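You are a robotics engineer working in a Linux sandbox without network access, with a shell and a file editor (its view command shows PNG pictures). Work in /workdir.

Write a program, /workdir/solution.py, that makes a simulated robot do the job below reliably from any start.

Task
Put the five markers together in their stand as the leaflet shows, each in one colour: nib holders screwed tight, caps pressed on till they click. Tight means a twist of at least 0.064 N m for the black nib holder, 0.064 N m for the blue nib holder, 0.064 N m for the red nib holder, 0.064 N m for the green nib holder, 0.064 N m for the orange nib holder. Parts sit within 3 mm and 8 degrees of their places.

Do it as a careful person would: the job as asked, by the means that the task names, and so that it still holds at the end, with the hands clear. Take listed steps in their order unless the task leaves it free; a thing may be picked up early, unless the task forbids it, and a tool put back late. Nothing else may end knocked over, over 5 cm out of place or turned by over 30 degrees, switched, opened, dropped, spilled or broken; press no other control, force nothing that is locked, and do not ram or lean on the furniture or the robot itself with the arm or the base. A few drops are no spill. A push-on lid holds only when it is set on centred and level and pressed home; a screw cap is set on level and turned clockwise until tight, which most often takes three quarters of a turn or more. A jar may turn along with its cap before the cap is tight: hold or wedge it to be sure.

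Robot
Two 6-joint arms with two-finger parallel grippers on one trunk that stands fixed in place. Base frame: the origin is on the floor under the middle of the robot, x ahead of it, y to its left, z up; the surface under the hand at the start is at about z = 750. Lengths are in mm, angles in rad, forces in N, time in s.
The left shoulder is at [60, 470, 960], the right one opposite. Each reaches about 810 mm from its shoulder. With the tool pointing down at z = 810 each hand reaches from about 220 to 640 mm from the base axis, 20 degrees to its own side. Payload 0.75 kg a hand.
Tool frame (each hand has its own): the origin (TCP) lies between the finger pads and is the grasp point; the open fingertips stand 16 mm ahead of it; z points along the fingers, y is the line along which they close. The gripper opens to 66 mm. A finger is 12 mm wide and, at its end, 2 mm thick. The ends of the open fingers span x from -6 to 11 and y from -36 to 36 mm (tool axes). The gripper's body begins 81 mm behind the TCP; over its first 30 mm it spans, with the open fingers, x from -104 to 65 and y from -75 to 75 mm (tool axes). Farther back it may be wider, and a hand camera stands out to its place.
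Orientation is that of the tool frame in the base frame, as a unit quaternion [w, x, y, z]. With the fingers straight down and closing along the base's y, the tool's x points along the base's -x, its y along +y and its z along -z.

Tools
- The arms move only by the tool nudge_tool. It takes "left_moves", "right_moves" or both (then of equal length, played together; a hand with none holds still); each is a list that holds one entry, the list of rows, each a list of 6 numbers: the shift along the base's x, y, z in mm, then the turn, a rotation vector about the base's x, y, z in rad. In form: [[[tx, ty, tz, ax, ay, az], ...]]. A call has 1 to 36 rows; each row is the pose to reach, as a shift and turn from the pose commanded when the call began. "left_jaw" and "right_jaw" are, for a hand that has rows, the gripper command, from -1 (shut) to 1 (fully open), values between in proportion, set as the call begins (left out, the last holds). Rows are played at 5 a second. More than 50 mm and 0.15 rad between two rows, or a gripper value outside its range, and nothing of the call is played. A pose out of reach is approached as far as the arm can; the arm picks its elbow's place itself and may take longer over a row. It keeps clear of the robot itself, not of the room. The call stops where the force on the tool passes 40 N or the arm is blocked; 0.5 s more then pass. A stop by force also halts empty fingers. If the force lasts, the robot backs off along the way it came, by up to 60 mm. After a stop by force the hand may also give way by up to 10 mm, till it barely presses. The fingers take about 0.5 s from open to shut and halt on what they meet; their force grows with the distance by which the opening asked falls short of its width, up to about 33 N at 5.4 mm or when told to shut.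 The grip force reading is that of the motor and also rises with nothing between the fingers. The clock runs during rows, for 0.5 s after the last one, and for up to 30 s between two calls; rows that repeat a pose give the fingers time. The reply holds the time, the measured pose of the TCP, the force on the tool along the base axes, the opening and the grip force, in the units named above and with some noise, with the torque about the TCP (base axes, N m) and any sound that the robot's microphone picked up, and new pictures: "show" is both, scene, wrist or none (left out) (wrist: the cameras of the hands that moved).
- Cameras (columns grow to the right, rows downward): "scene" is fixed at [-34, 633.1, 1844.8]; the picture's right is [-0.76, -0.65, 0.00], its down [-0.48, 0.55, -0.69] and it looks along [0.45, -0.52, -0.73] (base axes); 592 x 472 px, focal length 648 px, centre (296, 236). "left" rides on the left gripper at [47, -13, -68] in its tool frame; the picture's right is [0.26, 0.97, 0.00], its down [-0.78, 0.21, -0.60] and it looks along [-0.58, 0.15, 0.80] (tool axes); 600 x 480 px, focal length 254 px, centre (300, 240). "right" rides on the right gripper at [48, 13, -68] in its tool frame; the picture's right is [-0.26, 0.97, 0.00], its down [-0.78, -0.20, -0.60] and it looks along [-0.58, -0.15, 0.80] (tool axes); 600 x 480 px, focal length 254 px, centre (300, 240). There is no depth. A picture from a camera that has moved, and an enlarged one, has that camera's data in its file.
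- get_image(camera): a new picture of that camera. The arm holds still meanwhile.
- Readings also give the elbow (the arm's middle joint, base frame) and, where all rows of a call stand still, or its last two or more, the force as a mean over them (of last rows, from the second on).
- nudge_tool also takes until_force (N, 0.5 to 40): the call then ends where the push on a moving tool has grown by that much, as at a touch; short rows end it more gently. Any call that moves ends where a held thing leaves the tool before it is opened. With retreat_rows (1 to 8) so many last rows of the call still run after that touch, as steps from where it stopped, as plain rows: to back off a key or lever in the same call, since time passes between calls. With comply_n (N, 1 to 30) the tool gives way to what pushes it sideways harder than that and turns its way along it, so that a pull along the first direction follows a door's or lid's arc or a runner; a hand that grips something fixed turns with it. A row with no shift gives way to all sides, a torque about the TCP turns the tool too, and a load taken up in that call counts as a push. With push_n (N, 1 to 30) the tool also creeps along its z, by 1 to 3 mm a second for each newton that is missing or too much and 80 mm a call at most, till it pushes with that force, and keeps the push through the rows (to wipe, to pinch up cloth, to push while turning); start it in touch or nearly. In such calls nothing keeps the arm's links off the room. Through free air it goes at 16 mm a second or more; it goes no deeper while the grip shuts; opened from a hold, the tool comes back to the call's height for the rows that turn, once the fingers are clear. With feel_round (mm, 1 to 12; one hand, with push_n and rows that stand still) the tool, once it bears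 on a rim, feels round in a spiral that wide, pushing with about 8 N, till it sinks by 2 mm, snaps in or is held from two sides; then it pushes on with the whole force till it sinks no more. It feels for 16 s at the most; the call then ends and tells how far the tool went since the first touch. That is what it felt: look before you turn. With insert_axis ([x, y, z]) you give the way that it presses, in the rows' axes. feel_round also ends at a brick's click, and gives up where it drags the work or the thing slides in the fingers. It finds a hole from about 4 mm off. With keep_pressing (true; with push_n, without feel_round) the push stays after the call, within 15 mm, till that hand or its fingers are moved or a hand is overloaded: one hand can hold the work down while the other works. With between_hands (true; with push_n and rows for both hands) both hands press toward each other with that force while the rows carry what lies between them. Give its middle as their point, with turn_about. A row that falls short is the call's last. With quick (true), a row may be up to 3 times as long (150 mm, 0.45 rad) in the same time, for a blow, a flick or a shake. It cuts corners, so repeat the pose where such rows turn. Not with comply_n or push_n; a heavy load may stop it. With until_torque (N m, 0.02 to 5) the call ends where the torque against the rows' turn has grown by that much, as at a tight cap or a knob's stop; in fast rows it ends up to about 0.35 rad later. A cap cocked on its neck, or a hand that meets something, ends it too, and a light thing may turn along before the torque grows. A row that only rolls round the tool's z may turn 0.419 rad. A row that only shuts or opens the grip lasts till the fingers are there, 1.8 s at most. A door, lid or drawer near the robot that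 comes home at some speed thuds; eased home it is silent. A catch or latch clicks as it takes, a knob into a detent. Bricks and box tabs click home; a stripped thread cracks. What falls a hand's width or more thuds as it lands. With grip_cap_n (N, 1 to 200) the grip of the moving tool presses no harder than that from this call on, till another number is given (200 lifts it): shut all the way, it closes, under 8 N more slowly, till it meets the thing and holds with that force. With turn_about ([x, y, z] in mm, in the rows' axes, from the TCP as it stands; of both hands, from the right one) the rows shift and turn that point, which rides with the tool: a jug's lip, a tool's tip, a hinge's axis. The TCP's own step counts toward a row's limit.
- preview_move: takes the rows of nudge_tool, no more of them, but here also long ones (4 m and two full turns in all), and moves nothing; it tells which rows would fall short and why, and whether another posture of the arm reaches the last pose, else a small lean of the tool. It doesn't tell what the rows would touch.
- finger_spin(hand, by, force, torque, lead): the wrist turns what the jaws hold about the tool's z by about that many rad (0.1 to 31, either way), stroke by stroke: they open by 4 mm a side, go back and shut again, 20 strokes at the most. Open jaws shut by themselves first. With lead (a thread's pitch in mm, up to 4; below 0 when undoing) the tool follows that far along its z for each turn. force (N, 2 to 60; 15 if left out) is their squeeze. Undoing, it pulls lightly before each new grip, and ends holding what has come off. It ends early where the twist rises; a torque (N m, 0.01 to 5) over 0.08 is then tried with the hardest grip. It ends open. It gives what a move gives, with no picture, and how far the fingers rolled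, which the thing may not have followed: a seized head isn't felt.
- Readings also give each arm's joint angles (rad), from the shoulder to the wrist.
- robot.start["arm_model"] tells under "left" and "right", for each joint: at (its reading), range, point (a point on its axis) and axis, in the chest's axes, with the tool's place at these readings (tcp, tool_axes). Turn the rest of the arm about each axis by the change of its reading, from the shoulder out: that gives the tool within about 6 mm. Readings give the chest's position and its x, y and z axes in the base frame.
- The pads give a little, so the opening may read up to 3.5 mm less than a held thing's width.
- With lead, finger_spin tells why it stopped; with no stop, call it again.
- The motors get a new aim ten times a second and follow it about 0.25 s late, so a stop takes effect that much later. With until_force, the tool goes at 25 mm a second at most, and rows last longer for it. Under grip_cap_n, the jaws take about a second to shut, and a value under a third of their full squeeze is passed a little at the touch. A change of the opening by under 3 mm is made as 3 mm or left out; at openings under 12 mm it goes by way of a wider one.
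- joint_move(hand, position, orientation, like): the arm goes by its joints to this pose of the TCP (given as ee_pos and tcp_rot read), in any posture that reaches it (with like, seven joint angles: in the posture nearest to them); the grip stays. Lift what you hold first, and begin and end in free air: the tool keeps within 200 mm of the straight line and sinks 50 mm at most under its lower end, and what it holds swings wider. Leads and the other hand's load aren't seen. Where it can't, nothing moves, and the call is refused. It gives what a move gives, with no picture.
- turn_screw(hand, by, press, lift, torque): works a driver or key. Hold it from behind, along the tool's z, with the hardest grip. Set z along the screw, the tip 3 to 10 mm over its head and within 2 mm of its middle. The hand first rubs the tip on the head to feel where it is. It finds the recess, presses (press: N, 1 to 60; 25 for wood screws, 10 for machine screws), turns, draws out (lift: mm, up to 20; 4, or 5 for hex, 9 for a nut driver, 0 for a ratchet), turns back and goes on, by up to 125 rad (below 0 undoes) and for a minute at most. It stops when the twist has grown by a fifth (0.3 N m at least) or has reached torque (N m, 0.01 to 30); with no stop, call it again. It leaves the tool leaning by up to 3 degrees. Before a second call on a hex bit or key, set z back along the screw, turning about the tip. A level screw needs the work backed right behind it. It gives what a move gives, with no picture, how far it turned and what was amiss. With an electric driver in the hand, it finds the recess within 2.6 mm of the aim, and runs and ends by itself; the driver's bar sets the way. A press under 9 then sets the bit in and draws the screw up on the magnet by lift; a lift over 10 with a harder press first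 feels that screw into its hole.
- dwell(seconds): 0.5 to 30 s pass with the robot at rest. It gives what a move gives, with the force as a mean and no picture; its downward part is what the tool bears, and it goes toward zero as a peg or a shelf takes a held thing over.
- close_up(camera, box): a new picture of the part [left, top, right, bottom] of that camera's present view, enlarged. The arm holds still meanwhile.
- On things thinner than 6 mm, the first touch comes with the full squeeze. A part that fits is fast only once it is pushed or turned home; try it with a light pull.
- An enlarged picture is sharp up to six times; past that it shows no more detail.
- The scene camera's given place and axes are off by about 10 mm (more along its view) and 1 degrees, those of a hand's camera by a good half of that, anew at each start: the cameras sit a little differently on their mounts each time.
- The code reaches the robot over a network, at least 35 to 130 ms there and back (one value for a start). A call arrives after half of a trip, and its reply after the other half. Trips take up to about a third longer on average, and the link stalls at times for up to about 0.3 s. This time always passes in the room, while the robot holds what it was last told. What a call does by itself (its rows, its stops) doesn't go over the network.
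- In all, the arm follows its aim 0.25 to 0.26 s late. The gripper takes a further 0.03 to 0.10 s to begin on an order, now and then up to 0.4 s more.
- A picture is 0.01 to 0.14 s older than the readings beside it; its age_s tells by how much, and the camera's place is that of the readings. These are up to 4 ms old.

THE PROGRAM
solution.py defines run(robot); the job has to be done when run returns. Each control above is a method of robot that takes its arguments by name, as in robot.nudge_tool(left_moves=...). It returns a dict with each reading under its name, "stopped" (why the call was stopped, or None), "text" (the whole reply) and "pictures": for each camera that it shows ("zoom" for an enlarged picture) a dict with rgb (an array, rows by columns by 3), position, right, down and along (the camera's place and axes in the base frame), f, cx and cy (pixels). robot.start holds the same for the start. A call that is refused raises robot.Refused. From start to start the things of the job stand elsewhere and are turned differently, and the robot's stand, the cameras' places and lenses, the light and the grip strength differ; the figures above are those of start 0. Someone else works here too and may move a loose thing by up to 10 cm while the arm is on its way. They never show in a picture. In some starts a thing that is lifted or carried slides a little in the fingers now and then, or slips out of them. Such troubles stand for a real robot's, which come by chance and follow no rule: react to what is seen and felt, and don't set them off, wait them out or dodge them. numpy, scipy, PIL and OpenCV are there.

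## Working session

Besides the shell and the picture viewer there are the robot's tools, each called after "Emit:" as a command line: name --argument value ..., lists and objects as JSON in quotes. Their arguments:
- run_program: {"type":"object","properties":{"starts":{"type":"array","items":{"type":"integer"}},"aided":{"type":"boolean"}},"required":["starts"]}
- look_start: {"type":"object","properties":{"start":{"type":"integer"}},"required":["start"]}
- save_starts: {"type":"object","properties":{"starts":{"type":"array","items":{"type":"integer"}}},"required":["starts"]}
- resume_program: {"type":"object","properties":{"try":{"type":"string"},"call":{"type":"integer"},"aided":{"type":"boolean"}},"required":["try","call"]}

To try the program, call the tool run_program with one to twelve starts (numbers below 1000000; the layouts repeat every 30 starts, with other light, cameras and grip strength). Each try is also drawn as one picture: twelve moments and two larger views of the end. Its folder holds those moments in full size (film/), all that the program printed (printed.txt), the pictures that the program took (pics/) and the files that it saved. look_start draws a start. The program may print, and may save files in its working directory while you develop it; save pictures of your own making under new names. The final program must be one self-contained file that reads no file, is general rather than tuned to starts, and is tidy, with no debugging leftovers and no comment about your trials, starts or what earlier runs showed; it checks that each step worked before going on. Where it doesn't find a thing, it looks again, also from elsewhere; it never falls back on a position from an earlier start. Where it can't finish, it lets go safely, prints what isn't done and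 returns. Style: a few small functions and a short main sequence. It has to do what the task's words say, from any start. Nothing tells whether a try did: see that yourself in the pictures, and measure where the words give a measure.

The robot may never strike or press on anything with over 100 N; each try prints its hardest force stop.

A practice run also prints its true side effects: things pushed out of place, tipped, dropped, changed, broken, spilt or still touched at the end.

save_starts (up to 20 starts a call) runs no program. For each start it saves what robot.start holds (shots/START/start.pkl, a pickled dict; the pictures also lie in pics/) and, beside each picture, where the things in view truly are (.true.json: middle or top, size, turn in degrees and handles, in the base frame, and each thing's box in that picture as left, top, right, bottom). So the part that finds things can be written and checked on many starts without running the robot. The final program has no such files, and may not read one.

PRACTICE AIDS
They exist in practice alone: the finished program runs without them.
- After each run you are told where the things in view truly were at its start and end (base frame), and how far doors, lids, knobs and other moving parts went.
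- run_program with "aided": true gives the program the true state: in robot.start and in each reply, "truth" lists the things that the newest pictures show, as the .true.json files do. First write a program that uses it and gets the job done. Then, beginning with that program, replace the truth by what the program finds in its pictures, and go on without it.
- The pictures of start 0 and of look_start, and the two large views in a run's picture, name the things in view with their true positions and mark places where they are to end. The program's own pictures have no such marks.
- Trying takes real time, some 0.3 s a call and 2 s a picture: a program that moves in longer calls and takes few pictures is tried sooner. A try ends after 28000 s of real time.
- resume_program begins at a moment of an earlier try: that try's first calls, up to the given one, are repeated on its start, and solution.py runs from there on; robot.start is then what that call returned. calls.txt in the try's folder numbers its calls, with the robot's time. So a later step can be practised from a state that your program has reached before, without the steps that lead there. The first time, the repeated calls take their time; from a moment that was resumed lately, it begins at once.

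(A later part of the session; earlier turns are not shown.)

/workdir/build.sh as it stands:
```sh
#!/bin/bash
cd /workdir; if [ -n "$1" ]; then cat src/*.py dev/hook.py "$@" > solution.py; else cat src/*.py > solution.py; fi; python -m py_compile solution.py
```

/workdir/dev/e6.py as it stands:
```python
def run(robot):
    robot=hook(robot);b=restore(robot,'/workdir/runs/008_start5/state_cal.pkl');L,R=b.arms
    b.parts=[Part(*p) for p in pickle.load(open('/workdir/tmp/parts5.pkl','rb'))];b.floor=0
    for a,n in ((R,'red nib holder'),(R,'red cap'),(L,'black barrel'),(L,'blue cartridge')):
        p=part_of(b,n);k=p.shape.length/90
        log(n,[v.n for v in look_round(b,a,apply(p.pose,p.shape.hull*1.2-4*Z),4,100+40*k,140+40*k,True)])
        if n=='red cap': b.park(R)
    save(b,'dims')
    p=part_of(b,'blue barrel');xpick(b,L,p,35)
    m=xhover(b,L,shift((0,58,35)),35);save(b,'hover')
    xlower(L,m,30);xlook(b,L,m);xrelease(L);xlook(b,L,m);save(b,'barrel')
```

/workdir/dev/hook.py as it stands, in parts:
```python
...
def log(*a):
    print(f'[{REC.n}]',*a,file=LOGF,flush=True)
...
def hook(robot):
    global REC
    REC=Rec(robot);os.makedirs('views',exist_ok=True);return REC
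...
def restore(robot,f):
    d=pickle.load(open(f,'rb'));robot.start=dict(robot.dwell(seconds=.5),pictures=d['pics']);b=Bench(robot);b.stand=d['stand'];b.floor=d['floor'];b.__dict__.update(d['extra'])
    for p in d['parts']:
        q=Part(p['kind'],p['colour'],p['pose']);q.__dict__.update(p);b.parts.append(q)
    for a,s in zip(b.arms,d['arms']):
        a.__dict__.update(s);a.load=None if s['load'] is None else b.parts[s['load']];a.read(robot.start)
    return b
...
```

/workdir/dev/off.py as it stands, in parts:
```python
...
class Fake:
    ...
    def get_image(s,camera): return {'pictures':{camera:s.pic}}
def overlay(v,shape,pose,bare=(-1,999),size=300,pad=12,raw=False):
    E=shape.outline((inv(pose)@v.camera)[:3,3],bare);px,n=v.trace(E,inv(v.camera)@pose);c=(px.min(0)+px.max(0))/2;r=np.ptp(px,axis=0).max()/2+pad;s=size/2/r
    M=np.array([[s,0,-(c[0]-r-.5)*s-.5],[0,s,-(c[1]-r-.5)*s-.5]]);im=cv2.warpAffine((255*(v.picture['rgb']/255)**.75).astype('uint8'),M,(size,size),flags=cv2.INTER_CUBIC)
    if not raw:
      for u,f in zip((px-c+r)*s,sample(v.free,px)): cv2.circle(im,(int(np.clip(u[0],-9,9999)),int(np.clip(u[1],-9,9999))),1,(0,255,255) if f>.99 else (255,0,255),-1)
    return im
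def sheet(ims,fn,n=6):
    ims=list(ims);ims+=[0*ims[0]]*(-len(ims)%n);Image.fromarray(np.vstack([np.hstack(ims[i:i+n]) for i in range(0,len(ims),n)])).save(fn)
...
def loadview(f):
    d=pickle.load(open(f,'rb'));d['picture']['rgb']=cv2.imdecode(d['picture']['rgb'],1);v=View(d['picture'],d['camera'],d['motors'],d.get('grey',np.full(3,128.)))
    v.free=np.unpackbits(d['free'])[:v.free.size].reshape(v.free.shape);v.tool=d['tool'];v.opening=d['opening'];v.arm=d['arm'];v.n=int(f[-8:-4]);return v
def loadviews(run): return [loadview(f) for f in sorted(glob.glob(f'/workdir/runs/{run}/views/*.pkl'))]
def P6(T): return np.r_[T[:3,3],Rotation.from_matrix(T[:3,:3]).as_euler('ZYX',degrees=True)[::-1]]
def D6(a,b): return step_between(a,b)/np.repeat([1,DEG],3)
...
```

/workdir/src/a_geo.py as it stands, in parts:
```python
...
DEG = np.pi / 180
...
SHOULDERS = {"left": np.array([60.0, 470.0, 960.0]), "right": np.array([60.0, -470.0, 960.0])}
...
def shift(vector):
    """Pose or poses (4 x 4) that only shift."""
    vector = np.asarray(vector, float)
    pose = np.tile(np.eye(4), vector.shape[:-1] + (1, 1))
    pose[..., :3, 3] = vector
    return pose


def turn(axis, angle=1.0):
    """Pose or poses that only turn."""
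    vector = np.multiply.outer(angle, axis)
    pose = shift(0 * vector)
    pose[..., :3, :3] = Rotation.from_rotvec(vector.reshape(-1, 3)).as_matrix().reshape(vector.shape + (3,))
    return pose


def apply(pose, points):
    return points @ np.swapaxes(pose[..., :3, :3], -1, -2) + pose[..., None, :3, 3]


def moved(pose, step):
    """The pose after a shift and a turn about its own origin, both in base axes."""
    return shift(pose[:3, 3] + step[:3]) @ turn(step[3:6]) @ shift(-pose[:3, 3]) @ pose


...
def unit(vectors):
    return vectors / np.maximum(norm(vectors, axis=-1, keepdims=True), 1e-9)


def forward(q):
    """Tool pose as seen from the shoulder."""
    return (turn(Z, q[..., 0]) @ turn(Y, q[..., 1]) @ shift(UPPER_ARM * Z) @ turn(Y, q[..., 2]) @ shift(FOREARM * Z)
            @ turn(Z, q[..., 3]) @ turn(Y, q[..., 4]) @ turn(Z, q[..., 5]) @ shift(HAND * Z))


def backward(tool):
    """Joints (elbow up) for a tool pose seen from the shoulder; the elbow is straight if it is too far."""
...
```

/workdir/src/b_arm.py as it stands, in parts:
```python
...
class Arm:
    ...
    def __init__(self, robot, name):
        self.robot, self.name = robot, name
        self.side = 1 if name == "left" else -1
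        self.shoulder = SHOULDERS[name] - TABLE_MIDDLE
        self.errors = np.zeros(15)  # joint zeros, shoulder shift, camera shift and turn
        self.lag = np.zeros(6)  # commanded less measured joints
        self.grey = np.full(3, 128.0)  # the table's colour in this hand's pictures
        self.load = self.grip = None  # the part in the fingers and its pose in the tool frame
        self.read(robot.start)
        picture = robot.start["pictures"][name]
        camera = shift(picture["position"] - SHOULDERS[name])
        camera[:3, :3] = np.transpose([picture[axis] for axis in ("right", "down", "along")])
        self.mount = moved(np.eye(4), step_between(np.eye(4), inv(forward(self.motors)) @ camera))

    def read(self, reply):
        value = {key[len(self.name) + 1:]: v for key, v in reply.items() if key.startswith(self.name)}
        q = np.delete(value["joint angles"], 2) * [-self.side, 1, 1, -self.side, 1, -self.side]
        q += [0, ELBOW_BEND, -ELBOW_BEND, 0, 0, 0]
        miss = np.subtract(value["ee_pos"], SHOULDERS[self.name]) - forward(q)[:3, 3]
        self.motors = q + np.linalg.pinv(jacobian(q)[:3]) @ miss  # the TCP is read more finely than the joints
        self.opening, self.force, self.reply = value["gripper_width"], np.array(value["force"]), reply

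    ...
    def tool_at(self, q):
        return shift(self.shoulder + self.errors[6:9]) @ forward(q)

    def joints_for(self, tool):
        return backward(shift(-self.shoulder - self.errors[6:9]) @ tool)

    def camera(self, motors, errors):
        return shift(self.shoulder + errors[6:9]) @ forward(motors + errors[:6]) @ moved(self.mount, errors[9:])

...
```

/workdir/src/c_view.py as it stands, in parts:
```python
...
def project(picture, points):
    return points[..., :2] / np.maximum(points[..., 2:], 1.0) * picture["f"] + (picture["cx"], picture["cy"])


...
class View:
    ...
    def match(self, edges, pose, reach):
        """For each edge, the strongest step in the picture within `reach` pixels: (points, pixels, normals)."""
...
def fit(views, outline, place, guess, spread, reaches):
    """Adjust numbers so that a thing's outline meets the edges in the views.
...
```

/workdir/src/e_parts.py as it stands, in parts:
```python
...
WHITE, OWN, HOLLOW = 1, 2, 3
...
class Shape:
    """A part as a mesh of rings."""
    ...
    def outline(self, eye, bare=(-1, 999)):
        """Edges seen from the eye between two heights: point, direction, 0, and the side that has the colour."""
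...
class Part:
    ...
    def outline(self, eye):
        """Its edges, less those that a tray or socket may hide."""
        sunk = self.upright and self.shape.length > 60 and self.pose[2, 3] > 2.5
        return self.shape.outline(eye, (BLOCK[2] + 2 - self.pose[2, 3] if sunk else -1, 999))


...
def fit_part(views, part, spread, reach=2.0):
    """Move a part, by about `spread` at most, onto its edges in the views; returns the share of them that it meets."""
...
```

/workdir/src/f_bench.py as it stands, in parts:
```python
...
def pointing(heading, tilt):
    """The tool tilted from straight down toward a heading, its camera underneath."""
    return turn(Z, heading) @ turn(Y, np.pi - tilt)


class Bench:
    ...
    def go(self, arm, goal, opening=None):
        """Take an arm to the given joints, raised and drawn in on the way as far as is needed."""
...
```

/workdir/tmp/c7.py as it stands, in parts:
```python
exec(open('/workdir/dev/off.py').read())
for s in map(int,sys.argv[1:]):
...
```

```bash
cd /workdir && cat > sv <<'E'
#!/usr/bin/env python
exec(open('/workdir/dev/off.py').read())
d=sorted(glob.glob(f'/workdir/runs/{sys.argv[1]}*'))[-1];n=int(sys.argv[2]);w=int(sys.argv[3]);N=[]
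for a in sys.argv[4:]: N+=range(int(a.split('-')[0]),int(a.split('-')[-1])+1)
ims=[]
for f in sorted(glob.glob(d+'/views/*.pkl')):
    if N and int(f[-8:-4]) not in N: continue
    v=loadview(f);im=cv2.resize((255*(v.picture['rgb']/255)**.8).astype('uint8'),(w,w*4//5),interpolation=cv2.INTER_AREA);cv2.putText(im,f"{v.n} {v.arm[0]} f{v.picture['f']:.0f} {v.rgb.shape[1]}",(2,12),0,.4,(255,255,0));ims.append(im)
sheet(ims,'/workdir/tmp/m.png',n)
E
chmod +x sv; ./sv 009 6 280
```

```text
(no output)
```

View /workdir/tmp/m.png

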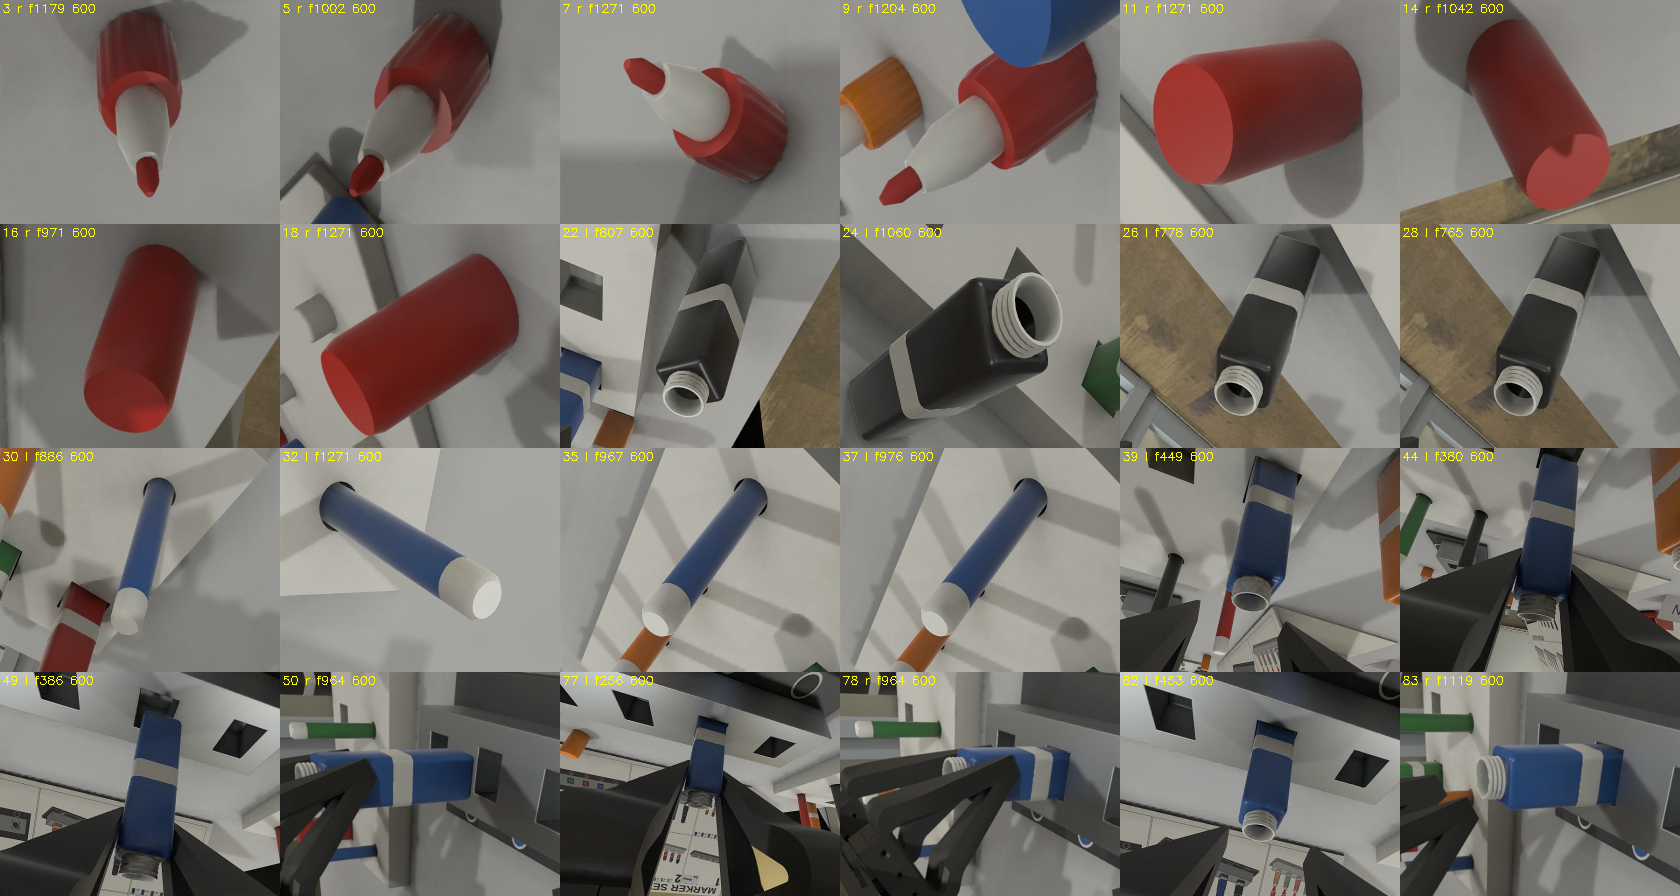

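```bash
cd /workdir && cat > tmp/c9.py <<'E'
exec(open('/workdir/dev/off.py').read())
V={v.n:v for v in loadviews('009_start5')};P={repr(p):p for p in [Part(*p) for p in pickle.load(open('tmp/parts5.pkl','rb'))]}
def barrel(h,r,b0,b1,sh,rs,n,top,bore): return ((0,0,0,OWN),(0,h-r,r,OWN),(b0,h-r,r,WHITE),(b1,h-r,r,OWN),(sh-rs,h-r,r,OWN),(sh,h-r,r-rs,OWN),(sh,0,n,WHITE),(top,0,n,WHITE),(top,0,bore,HOLLOW),(top,0,0,0))
def cart(r,w,rw,c,top,rt): return ((0,0,0,OWN),(0,0,r,OWN),(w,0,r,WHITE),(c,0,rw,WHITE),(top,0,rt,WHITE),(top,0,0,0))
def nib(r,c,h,rt,r1,z2,r2,z3,r3,r4,z5,top,r6): return ((0,0,0,OWN),(0,0,r,OWN),(c,0,r,OWN),(h,0,rt,OWN),(h,0,r1,WHITE),(z2,0,r2,WHITE),(z3,0,r3,WHITE),(z3,0,r4,OWN),(z5,0,r4,OWN),(top,0,r6,OWN),(top,0,0,0))
def cap(r,c,r1,top,rt): return ((0,0,0,OWN),(0,0,r,OWN),(c,0,r1,OWN),(top,0,rt,WHITE),(top,0,0,0))
ims=[]
for name,ns,f,x0,z0 in (('black barrel',(22,24,26),barrel,[11,2.5,34,45,80,1.2,8.5,88,7],0),('blue cartridge',(30,32,35),cart,[5.8,77,5.8,87,90,4.6],5),('red nib holder',(3,5,7,9),nib,[11.3,21,24,10.5,7.3,36,7,45,3.5,2.7,51,55,1],0),('red cap',(11,14,16,18),cap,[10.4,35,10.4,39,9.3],0)):
    p=P[name];W=[V[n] for n in ns];fit_part(W,p,p.play,2);print(name,P6(p.pose));x=np.r_[x0,np.zeros(6+3*len(W))];k=len(x0);base=p.pose.copy();base[2,3]=z0
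    sp=np.r_[np.full(k,1.),3,3,.1,.02,.02,.1,np.full(3*len(W),.3)];prior=x.copy()
    def pose(x,i): return inv(W[i].camera)@shift(x[k+6+3*i:k+9+3*i])@moved(base,x[k:k+6])
    for reach in (14,10,8,6,4,3,3):
        S=Shape(f(*x[:k]));M=[]
        for i,v in enumerate(W):
            pts,found,nrm=v.match(S.outline(inv(pose(x,i))[:3,3],(22 if z0 else -1,999)),pose(x,i),reach)
            # profile coordinates of each point
            pr=S.profile;fine=np.linspace(0,len(pr)-1,3000);R=np.array([np.interp(fine,range(len(pr)),pr[:,j]) for j in range(3)]).T
            d=abs(norm(np.maximum(abs(pts[:,None,:2])-R[:,1:2],0),axis=2)-R[:,2])+abs(pts[:,2:]-R[:,0]);u=d.argmin(1);core=np.clip(pts[:,:2],-R[u,1:2],R[u,1:2])
            M.append((fine[u],core/np.maximum(R[u,1:2],1e-6),unit(pts[:,:2]-core),found,nrm))
        def res(x):
            pr=np.array(f(*x[:k]),float);out=[]
            for i,(u,c,dr,found,nrm) in enumerate(M):
                z,fl,r=[np.interp(u,range(len(pr)),pr[:,j])[:,None] for j in range(3)]
                out.append(((project(W[i].picture,apply(pose(x,i),np.c_[c*fl+dr*r,z]))-found)*nrm).sum(1)/(reach/4))
            return np.concatenate(out)
        x=least_squares(lambda x:np.r_[np.sign(res(x))*np.sqrt(np.log1p(res(x)**2)),(x-prior)/sp],x,max_nfev=15).x
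    print('  ',x[:k],x[k:],np.median(abs(res(x)))*.75)
    for i in range(3): ims.append(overlay(W[i],Shape(f(*x[:k])),W[i].camera@pose(x,i),size=380))
sheet(ims,'tmp/m.png',4)
E
python tmp/c9.py
```

```text
black barrel [ 23.37 406.91   0.79   0.18  -0.28  41.54]
   [10.58  0.89 33.38 44.14 79.88  2.03  7.92 87.37  7.14] [ 0.01 -0.21  0.09 -0.    0.   -0.03  1.12  0.28  0.28 -0.25 -0.03  0.05 -0.87 -0.24  0.46] 0.35802717876573553
blue cartridge [-108.77  259.99    5.16   -0.44    0.32   -0.61]
   [ 5.75 77.86  5.85 87.87 89.94  4.6 ] [ 0.47  0.42  0.02  0.01 -0.01  0.   -0.45 -0.22 -0.07  0.17  0.05 -0.06  0.28  0.17  0.28] 0.13594595868017917
red nib holder [-128.66 -156.04   -0.58   -0.46    0.1    -4.38]
   [11.57 20.1  23.54 10.7   7.06 34.69  6.96 44.44  4.17  2.77 50.27 54.31  0.98] [ 0.24  0.31  0.01  0.01 -0.   -0.04  0.33  0.47  0.24 -0.31  0.   -0.14 -0.23 -0.04 -0.3   0.21 -0.43  0.25] 0.2516467964528456
red cap [   9.56 -416.88   -1.03   -0.03    0.07   -4.78]
   [10.37 35.44 10.4  38.73  9.44] [-0.26  0.02 -0.13  0.   -0.   -0.01  0.16 -0.2   0.2   0.04  0.74  0.1   0.1  -0.03 -0.76 -0.31 -0.5  -0.69] 0.17119923094859613
```

View /workdir/tmp/m.png

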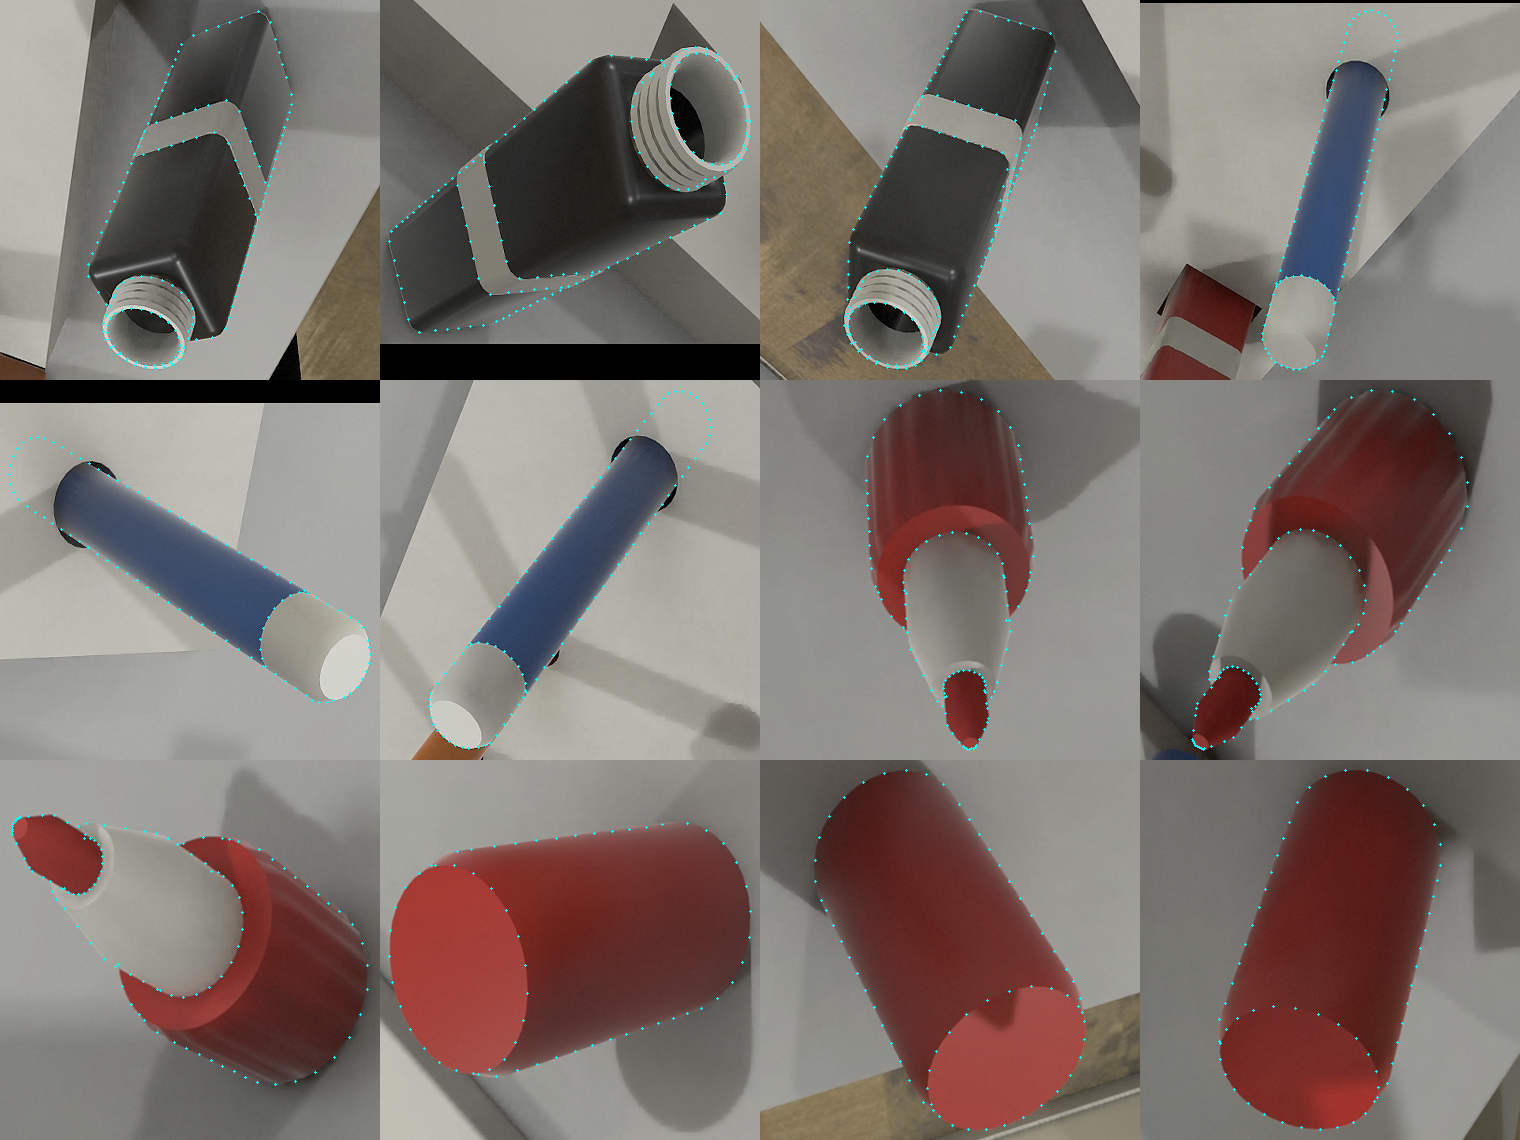

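```bash
cd /workdir && cat > tmp/d1.py <<'E'
exec(open('/workdir/dev/off.py').read())
V={v.n:v for v in loadviews('009_start5')}
def barrel(h,r,b0,b1,sh,rs,n,top,bore,fc): return ((0,0,0,OWN),(0,h-r,r-fc,OWN),(fc,h-r,r,OWN),(b0,h-r,r,WHITE),(b1,h-r,r,OWN),(sh-rs,h-r,r,OWN),(sh,h-r,r-rs,OWN),(sh,0,n,WHITE),(top,0,n,WHITE),(top,0,bore,HOLLOW),(top,0,0,0))
poses={22:shift((23.4,407,0))@turn(Z,40*DEG),39:shift((99,340,5)),82:shift((0,58,10)),83:shift((0,58,10))};poses[24]=poses[26]=poses[22]
def cost(x,upd=False):
    S=Shape(barrel(*x));c=[]
    for n,p in poses.items():
        v=V[n];s,miss=fit([v],lambda e:S.outline(e,(-1 if n<30 else 27,999)),lambda s:[inv(v.camera)@moved(p,s)],np.zeros(6),np.r_[3,3,3,.05,.05,.05],(10,8,6,4,3,3) if upd else (5,4));c.append(np.mean(np.log1p(miss**2*4)))
        if upd: poses[n]=moved(p,s)
    return np.mean(c)
x=np.array([11,2.5,33.5,44.5,80,1.2,8.1,88,7.1,.5]);cost(x,1)
for d in (.4,.2,.2,.1):
    for i in (0,1,2,3,4,5,6,8,9):
        T=[x+np.eye(10)[i]*d*k for k in (-1,0,1)];x=T[np.argmin([cost(t) for t in T])]
    print(x,cost(x,1))
print({n:P6(p) for n,p in poses.items()})
E
python tmp/d1.py
```

```text
[11.   2.5 33.9 44.5 80.4  0.8  8.1 88.   7.1  0.9] 0.9767436575597569
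[11.   2.5 34.1 44.7 80.6  0.6  8.1 88.   7.1  0.7] 0.9733314956834412
[11.   2.3 34.1 44.9 80.4  0.6  8.1 88.   7.1  0.7] 0.9564265664234735
[11.   2.2 34.1 44.8 80.4  0.6  8.1 88.   7.2  0.8] 0.9153659898496462
{22: array([ 25.89, 406.92,  -1.63,   0.23,   0.08,  39.32]), 39: array([100.27, 339.02,   4.38,   0.24,  -0.16,   2.11]), 82: array([ 1.37, 58.44,  8.65, -0.08,  0.11, -0.95]), 83: array([ 1.91, 50.91,  8.1 , -4.92, -0.48,  0.32]), 24: array([ 22.71, 405.68,  -1.62,   0.21,  -0.1 ,  40.37]), 26: array([ 22.1 , 407.48,  -1.4 ,  -0.02,  -0.02,  39.74])}
```

```bash
cd /workdir && cat > tmp/d2.py <<'E'
exec(open('/workdir/tmp/d1.py').read().split('x=np.array')[0])
x=np.array([11,2.3,33.5,44.3,80,1.0,8.1,87.8,7.15,.8]);print(cost(x,1))
print({n:P6(p) for n,p in poses.items()})
poses[83]=shift((0,58,10))
sheet([overlay(V[n],Shape(barrel(*x)),poses[n],size=560) for n in (24,82,83)],'tmp/m.png',3)
E
python tmp/d2.py
```

```text
0.9928678770155006
{22: array([ 26.09, 406.9 ,  -1.85,   0.34,   0.3 ,  39.83]), 39: array([100.37, 338.54,   4.55,  -0.06,  -0.22,   1.34]), 82: array([ 1.92, 58.58,  9.11,  0.02, -0.47, -0.73]), 83: array([ 2.2 , 54.32, 10.68, -0.65, -0.47,  1.29]), 24: array([ 22.63, 405.5 ,  -1.56,   0.21,  -0.1 ,  39.76]), 26: array([ 22.17, 407.36,  -1.1 ,  -0.07,  -0.02,  39.69])}
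```

View /workdir/tmp/m.png

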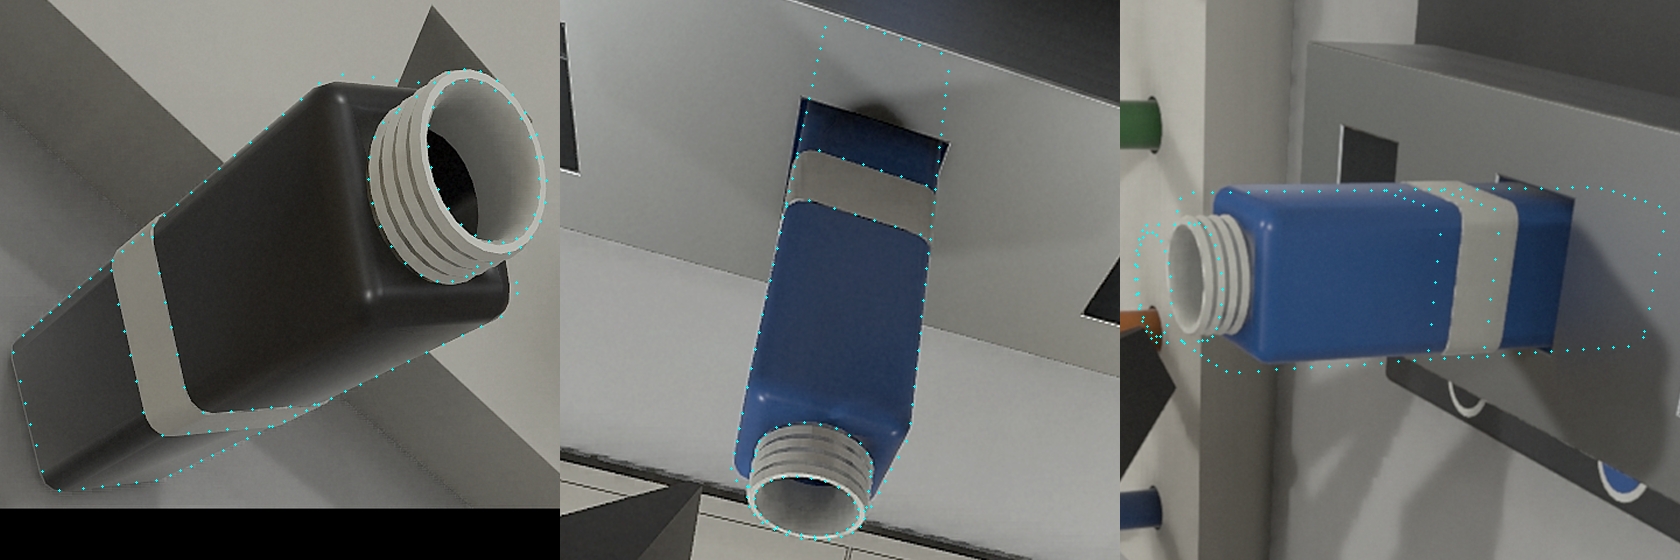

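```bash
cd /workdir && cat > tmp/d3.py <<'E'
exec(open('/workdir/dev/off.py').read())
S=pickle.load(open('runs/008_start5/state_cal.pkl','rb'));A={a['name']:a for a in S['arms']}
V={v.n:v for v in loadviews('009_start5')}
print(V[83].picture['position'].tolist(),V[83].picture['right'].tolist(),V[83].picture['f'],V[83].picture['cx'])
for n,v in V.items():
    a=A[v.arm];c=shift(v.picture['position']-SHOULDERS[v.arm]);c[:3,:3]=Rotation.from_matrix(np.transpose([v.picture[k] for k in('right','down','along')])).as_matrix()
    m=backward(c@inv(a['mount']))
    if n in(3,11,22,39,49,50,78,83):print(n,1000*(m-v.motors),D6(forward(v.motors),forward(m)))
    v.camera=shift(a['shoulder']+a['errors'][6:9])@forward(m+a['errors'][:6])@moved(a['mount'],a['errors'][9:])
src=open('tmp/c9.py').read()
def f(h,r,b0,b1,sh,rs,n,top,bore,fc): return ((0,0,0,OWN),(0,h-r,r-fc,OWN),(fc,h-r,r,OWN),(b0,h-r,r,WHITE),(b1,h-r,r,OWN),(sh-rs,h-r,r,OWN),(sh,h-r,r-rs,OWN),(sh,0,n,WHITE),(top,0,n,WHITE),(top,0,bore,HOLLOW),(top,0,0,0))
ns=(22,24,26,39,82,83);W=[V[n] for n in ns];B=[shift((23,407,0))@turn(Z,40*DEG)]*3+[shift((100,339,5))]+[shift((0,58,10))]*2
x0=[11,2.5,33.5,44.3,79.5,1.3,8.1,87.8,7.15,1];k=10;x=np.r_[x0,np.zeros(36)];prior=x.copy();sp=np.r_[np.ones(7),.2,1,1,np.tile([1,1,.5,.01,.01,.03],6)]
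def pose(x,i): return inv(W[i].camera)@moved(B[i],x[k+6*i:k+6+6*i])
z0=0
import textwrap
exec(textwrap.dedent(src[src.index('    for reach in'):src.index('    for i in range(3)')]).replace('22 if z0','27 if i>2'))
sheet([overlay(W[i],Shape(f(*x[:k])),W[i].camera@pose(x,i),size=500) for i in (1,4,5)],'tmp/m.png',3)
E
python tmp/d3.py
```

```text
[563.6, -161.8, 944.8] [0.0416, -0.4334, -0.9002] 1118.8 276.0
3 [-1.    0.13  0.42  2.69 -0.98 -2.99] [ 0.09 -0.16 -0.14  0.04  0.03  0.  ]
11 [ 0.16  0.19 -2.75 -9.05  0.58 12.56] [ 0.46  0.21  0.32  0.13  0.13 -0.08]
22 [-1.21 -2.63  0.82  3.28  1.16 -2.83] [-0.38 -0.23  0.76  0.06 -0.04 -0.04]
39 [-0.59 -8.14 12.92 -1.61 -5.22  2.36] [-1.53 -0.34  0.83 -0.04 -0.05  0.03]
49 [-0.63 -5.23  2.98  2.57  1.98 -3.54] [-0.28  0.49  2.26 -0.04 -0.15  0.14]
50 [ 0.26  2.49 -6.09 -5.23  2.92  5.13] [ 0.27  0.28 -0.04 -0.12  0.05  0.18]
78 [ 1.38 -8.34  1.16 -3.35  2.21  4.31] [-1.02  0.46  3.92  0.03 -0.17  0.17]
83 [ 1.88 -8.82  0.56 -3.07  2.05  4.4 ] [-1.    0.77  4.4   0.06 -0.22  0.18]
   [11.    3.05 35.06 45.57 80.46  2.78  8.24 87.68  7.16  2.66] [ 0.79 -0.17  0.44  0.    0.01 -0.   -0.19  1.68 -0.82  0.01 -0.    0.01 -1.59  1.38  0.67 -0.01 -0.   -0.   -1.19  1.02  0.94  0.01 -0.    0.03 -0.27  0.    0.08 -0.    0.01 -0.01  0.08  1.32 -0.73
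 -0.01 -0.01 -0.03] 0.2864404074957758
```

View /workdir/tmp/m.png

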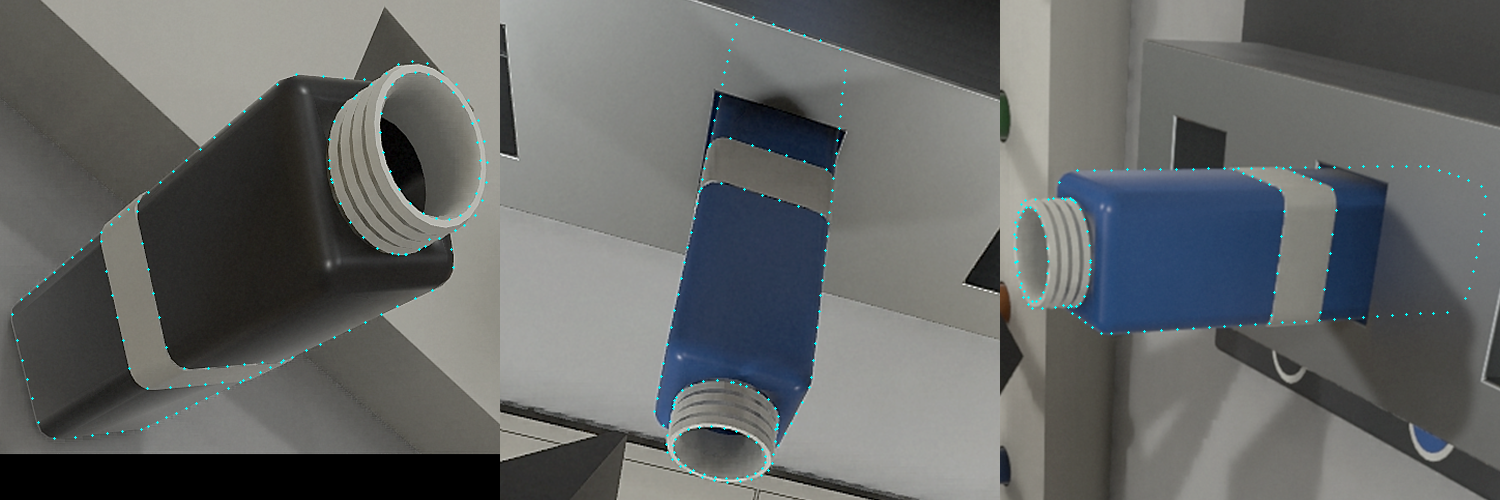

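```bash
cd /workdir && cat > dev/e7.py <<'E'
def run(robot):
    robot=hook(robot);b=restore(robot,'/workdir/runs/008_start5/state_cal.pkl');a=b.arms[0]
    def show(t,T):
        log(t,round(a.reply['time'],1),D6(T,a.tool),np.round(1000*(a.joints-a.joints_for(T))),a.force)
    def pic(T):
        r=robot.get_image(camera='left');p=r['pictures']['left'];c=shift(p['position']-SHOULDERS['left']);c[:3,:3]=np.transpose([p[k] for k in('right','down','along')])
        log('pic',D6(T,a.tool_at(backward(c@inv(a.mount))+a.errors[:6])),'left_ee_pos' in r)
    for k,T in enumerate((shift((0,116,170))@pointing(0,25*DEG),shift((0,30,150))@pointing(-.7,40*DEG))):
        b.go(a,a.joints_for(T));show('go',T);pic(T)
        for s in (.5,.5,.5,1,2,4,8):
            a.read(robot.dwell(seconds=s));show('dw',T)
        pic(T)
        for i in range(5):
            a.read(robot.nudge_tool(left_moves=[[[0]*6]]));show('0',T)
        for i in range(12):
            a.read(robot.nudge_tool(left_moves=[[[0,0,0,0,.002*(k+1),0]]]));show('rot',T)
E
./build.sh dev/e7.py
```

```text
(no output)
```

Emit:
resume_program --try "008_start5" --call 68 --aided true

```text
start 5: the program ran to its end; ended at 284 s after 55 calls; force stops 0; side effects: none; picture: runs/010_start5/film.png
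truly, at the start (base frame, mm): black barrel middle [537.0, 406.0, 794.0], turned 40.0 degrees; black ink cartridge middle [562.0, 260.0, 800.0], turned -90.0 degrees; blue barrel middle [614.0, 340.0, 799.0], turned -90.0 degrees; blue ink cartridge middle [406.0, 260.0, 800.0], turned -90.0 degrees; red barrel middle [406.0, 340.0, 799.0], turned -90.0 degrees; red ink cartridge middle [614.0, 260.0, 800.0], turned -90.0 degrees; green barrel middle [458.0, 340.0, 799.0], turned -90.0 degrees; green ink cartridge middle [510.0, 260.0, 800.0], turned -90.0 degrees; orange barrel middle [682.0, 361.0, 794.0], turned 91.0 degrees; orange ink cartridge middle [458.0, 260.0, 800.0], turned -90.0 degrees; black nib holder middle [714.0, -380.0, 777.0], turned 180.0 degrees; black marker cap middle [614.0, -340.0, 777.0], turned -90.0 degrees; blue nib holder middle [630.0, -254.0, 785.0], turned -134.0 degrees; blue marker cap middle [403.0, -227.0, 777.0], turned -8.0 degrees; red nib holder middle [387.0, -155.0, 777.0], turned 36.0 degrees; red marker cap middle [525.0, -416.0, 769.0], turned -126.0 degrees
truly, at the end (base frame, mm): black barrel middle [537.0, 406.0, 794.0], turned 40.0 degrees; black ink cartridge middle [562.0, 260.0, 800.0], turned -90.0 degrees; blue barrel middle [614.0, 340.0, 799.0], turned -90.0 degrees; blue ink cartridge middle [406.0, 260.0, 800.0], turned -90.0 degrees; red barrel middle [406.0, 340.0, 799.0], turned -90.0 degrees; red ink cartridge middle [614.0, 260.0, 800.0], turned -90.0 degrees; green barrel middle [458.0, 340.0, 799.0], turned -90.0 degrees; green ink cartridge middle [510.0, 260.0, 800.0], turned -90.0 degrees; orange barrel middle [682.0, 361.0, 794.0], turned 91.0 degrees; orange ink cartridge middle [458.0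, 260.0, 800.0], turned -90.0 degrees; black nib holder middle [714.0, -380.0, 777.0], turned 180.0 degrees; black marker cap middle [614.0, -340.0, 777.0], turned -90.0 degrees; blue nib holder middle [630.0, -254.0, 785.0], turned -134.0 degrees; blue marker cap middle [403.0, -227.0, 777.0], turned -8.0 degrees; red nib holder middle [387.0, -155.0, 777.0], turned 36.0 degrees; red marker cap middle [525.0, -416.0, 769.0], turned -126.0 degrees
```

```bash
cd /workdir && ./lg 010
```

```text
[2] go 211.5 [0.39 -1.24 -10.77 0.61 0.72 -0.53] [0. 23. -7. -4. -3. 11.] [-13. 14.8 -1.2]
[3] pic [0.39 -1.33 -10.21 0.59 0.73 -0.45] False
[4] dw 212.7 [0.6 -1.44 -10.68 0.61 0.7 -0.53] [0. 24. -8. -4. -2. 11.] [-12. 13.1 -0.4]
[5] dw 213.8 [0.69 -1.55 -10.58 0.61 0.69 -0.52] [0. 24. -9. -4. -2. 11.] [-10.7 11.6 -1.5]
[6] dw 214.9 [0.8 -1.64 -10.48 0.58 0.67 -0.53] [0. 24. -10. -4. -2. 11.] [-9.7 11. -1.2]
[7] dw 216.4 [0.9 -1.74 -10.48 0.57 0.65 -0.54] [0. 24. -10. -4. -3. 11.] [-9.9 9.9 -1. ]
[8] dw 219.1 [1.1 -1.84 -10.29 0.55 0.63 -0.52] [0. 25. -11. -4. -2. 11.] [-7. 8.4 -0.4]
[9] dw 223.6 [1.31 -2.05 -10.29 0.54 0.62 -0.51] [0. 26. -13. -4. -1. 11.] [-5.8 6.7 -0.1]
[10] dw 232.2 [1.5 -2.34 -10.59 0.55 0.63 -0.45] [-0. 28. -16. -4. -0. 10.] [-4. 3.5 0.4]
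[11] pic [1.2 -2.45 -9.95 0.57 0.6 -0.47] False
[12] 0 233.1 [1.5 -2.34 -10.69 0.56 0.64 -0.46] [0. 28. -16. -4. -0. 10.] [-3.3 4.4 0.6]
[13] 0 233.9 [1.5 -2.34 -10.69 0.56 0.64 -0.46] [0. 28. -16. -4. -0. 10.] [-3.6 3.7 0.3]
[14] 0 234.8 [1.5 -2.34 -10.69 0.56 0.64 -0.46] [0. 28. -16. -4. -0. 10.] [-2.8 4.4 0.2]
[15] 0 235.5 [1.5 -2.34 -10.79 0.56 0.64 -0.46] [0. 28. -16. -4. -0. 10.] [-3.2 3.4 1.2]
[16] 0 236.4 [1.5 -2.34 -10.79 0.56 0.64 -0.46] [0. 28. -16. -4. -0. 10.] [-2.6 2.6 0.4]
[17] rot 237.2 [1.5 -2.34 -10.79 0.56 0.64 -0.46] [0. 28. -16. -4. -0. 10.] [-3.1 3.2 0.3]
[18] rot 237.9 [1.5 -2.33 -10.8 0.66 0.6 -0.5 ] [-0. 28. -16. -2. 0. 10.] [-3.2 4.1 0.5]
[19] rot 238.8 [1.5 -2.33 -10.8 0.66 0.6 -0.5 ] [-0. 28. -16. -2. 0. 10.] [-2.6 3. 0.4]
[20] rot 239.6 [1.61 -2.33 -10.8 0.65 0.58 -0.5 ] [-0. 28. -16. -2. -0. 10.] [-5.7 5.2 -0.3]
[21] rot 240.3 [0.05 -2.94 -11.41 0.57 1.15 -0.66] [-0. 29. -18. -13. 5. 18.] [-12.2 13.3 -1.7]
[22] rot 241.1 [0.05 -2.84 -11.41 0.58 1.15 -0.65] [-0. 29. -18. -13. 5. 18.] [-11.3 11.8 -1.9]
[23] rot 241.9 [0.15 -2.94 -11.31 0.56 1.13 -0.65] [-0. 29. -18. -13. 5. 18.] [-10.6 10.4 -1.3]
[24] rot 242.7 [0.35 -2.95 -11.21 0.54 1.13 -0.62] [0. 30. -19. -13. 6. 18.] [-8.8 10.8 -2.9]
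[25] rot 243.5 [0.36 -3.04 -11.11 0.53 1.12 -0.63] [0. 30. -20. -13. 6. 18.] [-10. 9.3 -2.1]
[26] rot 244.3 [-0.31 -3.29 -10.03 0.4 1.63 -0.79] [2. 29. -26. -25. 14. 29.] [-13.8 12.4 -2.1]
[27] rot 245.1 [-0.21 -3.39 -9.93 0.39 1.62 -0.78] [2. 30. -27. -25. 14. 29.] [-13.1 12.8 -0.9]
[28] rot 245.9 [-0.1 -3.39 -9.83 0.38 1.61 -0.78] [2. 30. -27. -25. 14. 29.] [-10.8 11.9 -1.4]
[29] go 249.3 [1.04 4.9 -4.54 0.3 1.5 0.36] [11. 5. -3. -35. 19. 26.] [4.7 -6.3 1.7]
[30] pic [0.43 4.33 -3.9 0.3 1.44 0.42] False
[31] dw 250.6 [0.94 4.9 -4.84 0.32 1.52 0.35] [11. 5. -2. -35. 19. 26.] [4.8 -5.4 2.2]
[32] dw 251.6 [0.74 5. -5.04 0.33 1.54 0.35] [11. 5. -1. -35. 18. 26.] [4.5 -5. 2.6]
[33] dw 252.7 [0.76 4.91 -5.44 0.31 1.52 0.33] [11. 5. -1. -35. 16. 26.] [3.3 -5.3 2.8]
[34] dw 254.3 [0.32 4.42 -5.92 0.16 1.41 0.09] [11. 5. 3. -40. 9. 33.] [5. -6.5 2.1]
[35] dw 256.9 [0.12 4.63 -6.41 0.19 1.45 0.09] [11. 5. 5. -40. 9. 33.] [3.9 -4.3 1. ]
[36] dw 261.5 [-0.39 4.72 -6.81 0.24 1.5 0.06] [11. 4. 6. -40. 9. 33.] [3.1 -2.4 1.3]
[37] dw 270.1 [-0.68 4.63 -7.51 0.26 1.53 0.04] [10. 5. 7. -40. 8. 33.] [1.5 -1.9 0.8]
[38] pic [-1.7 4.25 -6.73 0.27 1.5 0.1 ] False
[39] 0 271.0 [-0.68 4.63 -7.51 0.26 1.53 0.04] [10. 5. 7. -40. 8. 33.] [0.1 -1. 0.3]
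[40] 0 271.8 [-0.68 4.63 -7.51 0.26 1.53 0.04] [10. 5. 7. -40. 8. 33.] [1.7 -0.3 0.1]
[41] 0 272.6 [-0.77 4.64 -7.61 0.24 1.51 0.03] [10. 5. 8. -40. 7. 33.] [1.1 -1.6 0. ]
[42] 0 273.4 [-0.77 4.64 -7.61 0.24 1.51 0.03] [10. 5. 8. -40. 7. 33.] [1.2 -1.2 0.3]
[43] 0 274.2 [-0.77 4.64 -7.61 0.24 1.51 0.03] [10. 5. 8. -40. 7. 33.] [1.1 -1. -0.3]
[44] rot 275.0 [-0.77 4.64 -7.61 0.24 1.51 0.03] [10. 5. 8. -40. 7. 33.] [-0.3 0.9 0.1]
[45] rot 275.8 [-2.67 5.47 -8.52 0.53 2.32 0.13] [10. 4. 6. -51. 22. 38.] [-9.5 10.8 -0.7]
[46] rot 276.6 [-2.67 5.37 -8.32 0.53 2.32 0.13] [10. 4. 6. -51. 23. 38.] [-9.5 9.7 -1.8]
[47] rot 277.4 [-2.57 5.27 -8.22 0.51 2.3 0.12] [10. 4. 5. -51. 23. 38.] [-8.5 9.6 -0.6]
[48] rot 278.2 [-4.44 3.78 -8.59 0.33 2.8 -0.49] [11. 5. 3. -79. 27. 66.] [-9.7 9.4 -2.1]
[49] rot 279.0 [-4.34 3.68 -8.39 0.32 2.78 -0.49] [11. 5. 3. -79. 27. 66.] [-10.2 10. -1.5]
[50] rot 279.9 [-4.24 2.98 -5.12 0.42 3.25 -0.57] [12. 5. -12. -91. 49. 76.] [-8.2 8.8 0.7]
[51] rot 280.8 [-3.6 3.03 -4.75 0.27 3.13 -0.33] [12. 5. -12. -86. 45. 68.] [-5.2 5.2 2. ]
[52] rot 281.6 [-4.69 2.41 -4.69 0.4 3.5 -0.57] [11. 6. -16. -96. 55. 78.] [-12.5 12.8 0.1]
[53] rot 282.4 [-4.59 2.42 -4.59 0.39 3.49 -0.56] [11. 6. -17. -96. 55. 78.] [-12. 12.2 0.2]
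[54] rot 283.2 [-5. 2.06 -4.49 0.3 4.02 -0.67] [13. 8. -23. -112. 65. 90.] [-12.9 11.7 0.4]
[55] rot 284.0 [-4.8 1.97 -4.39 0.29 4. -0.66] [13. 8. -24. -112. 65. 90.] [-11.7 11.3 -0.4]
```

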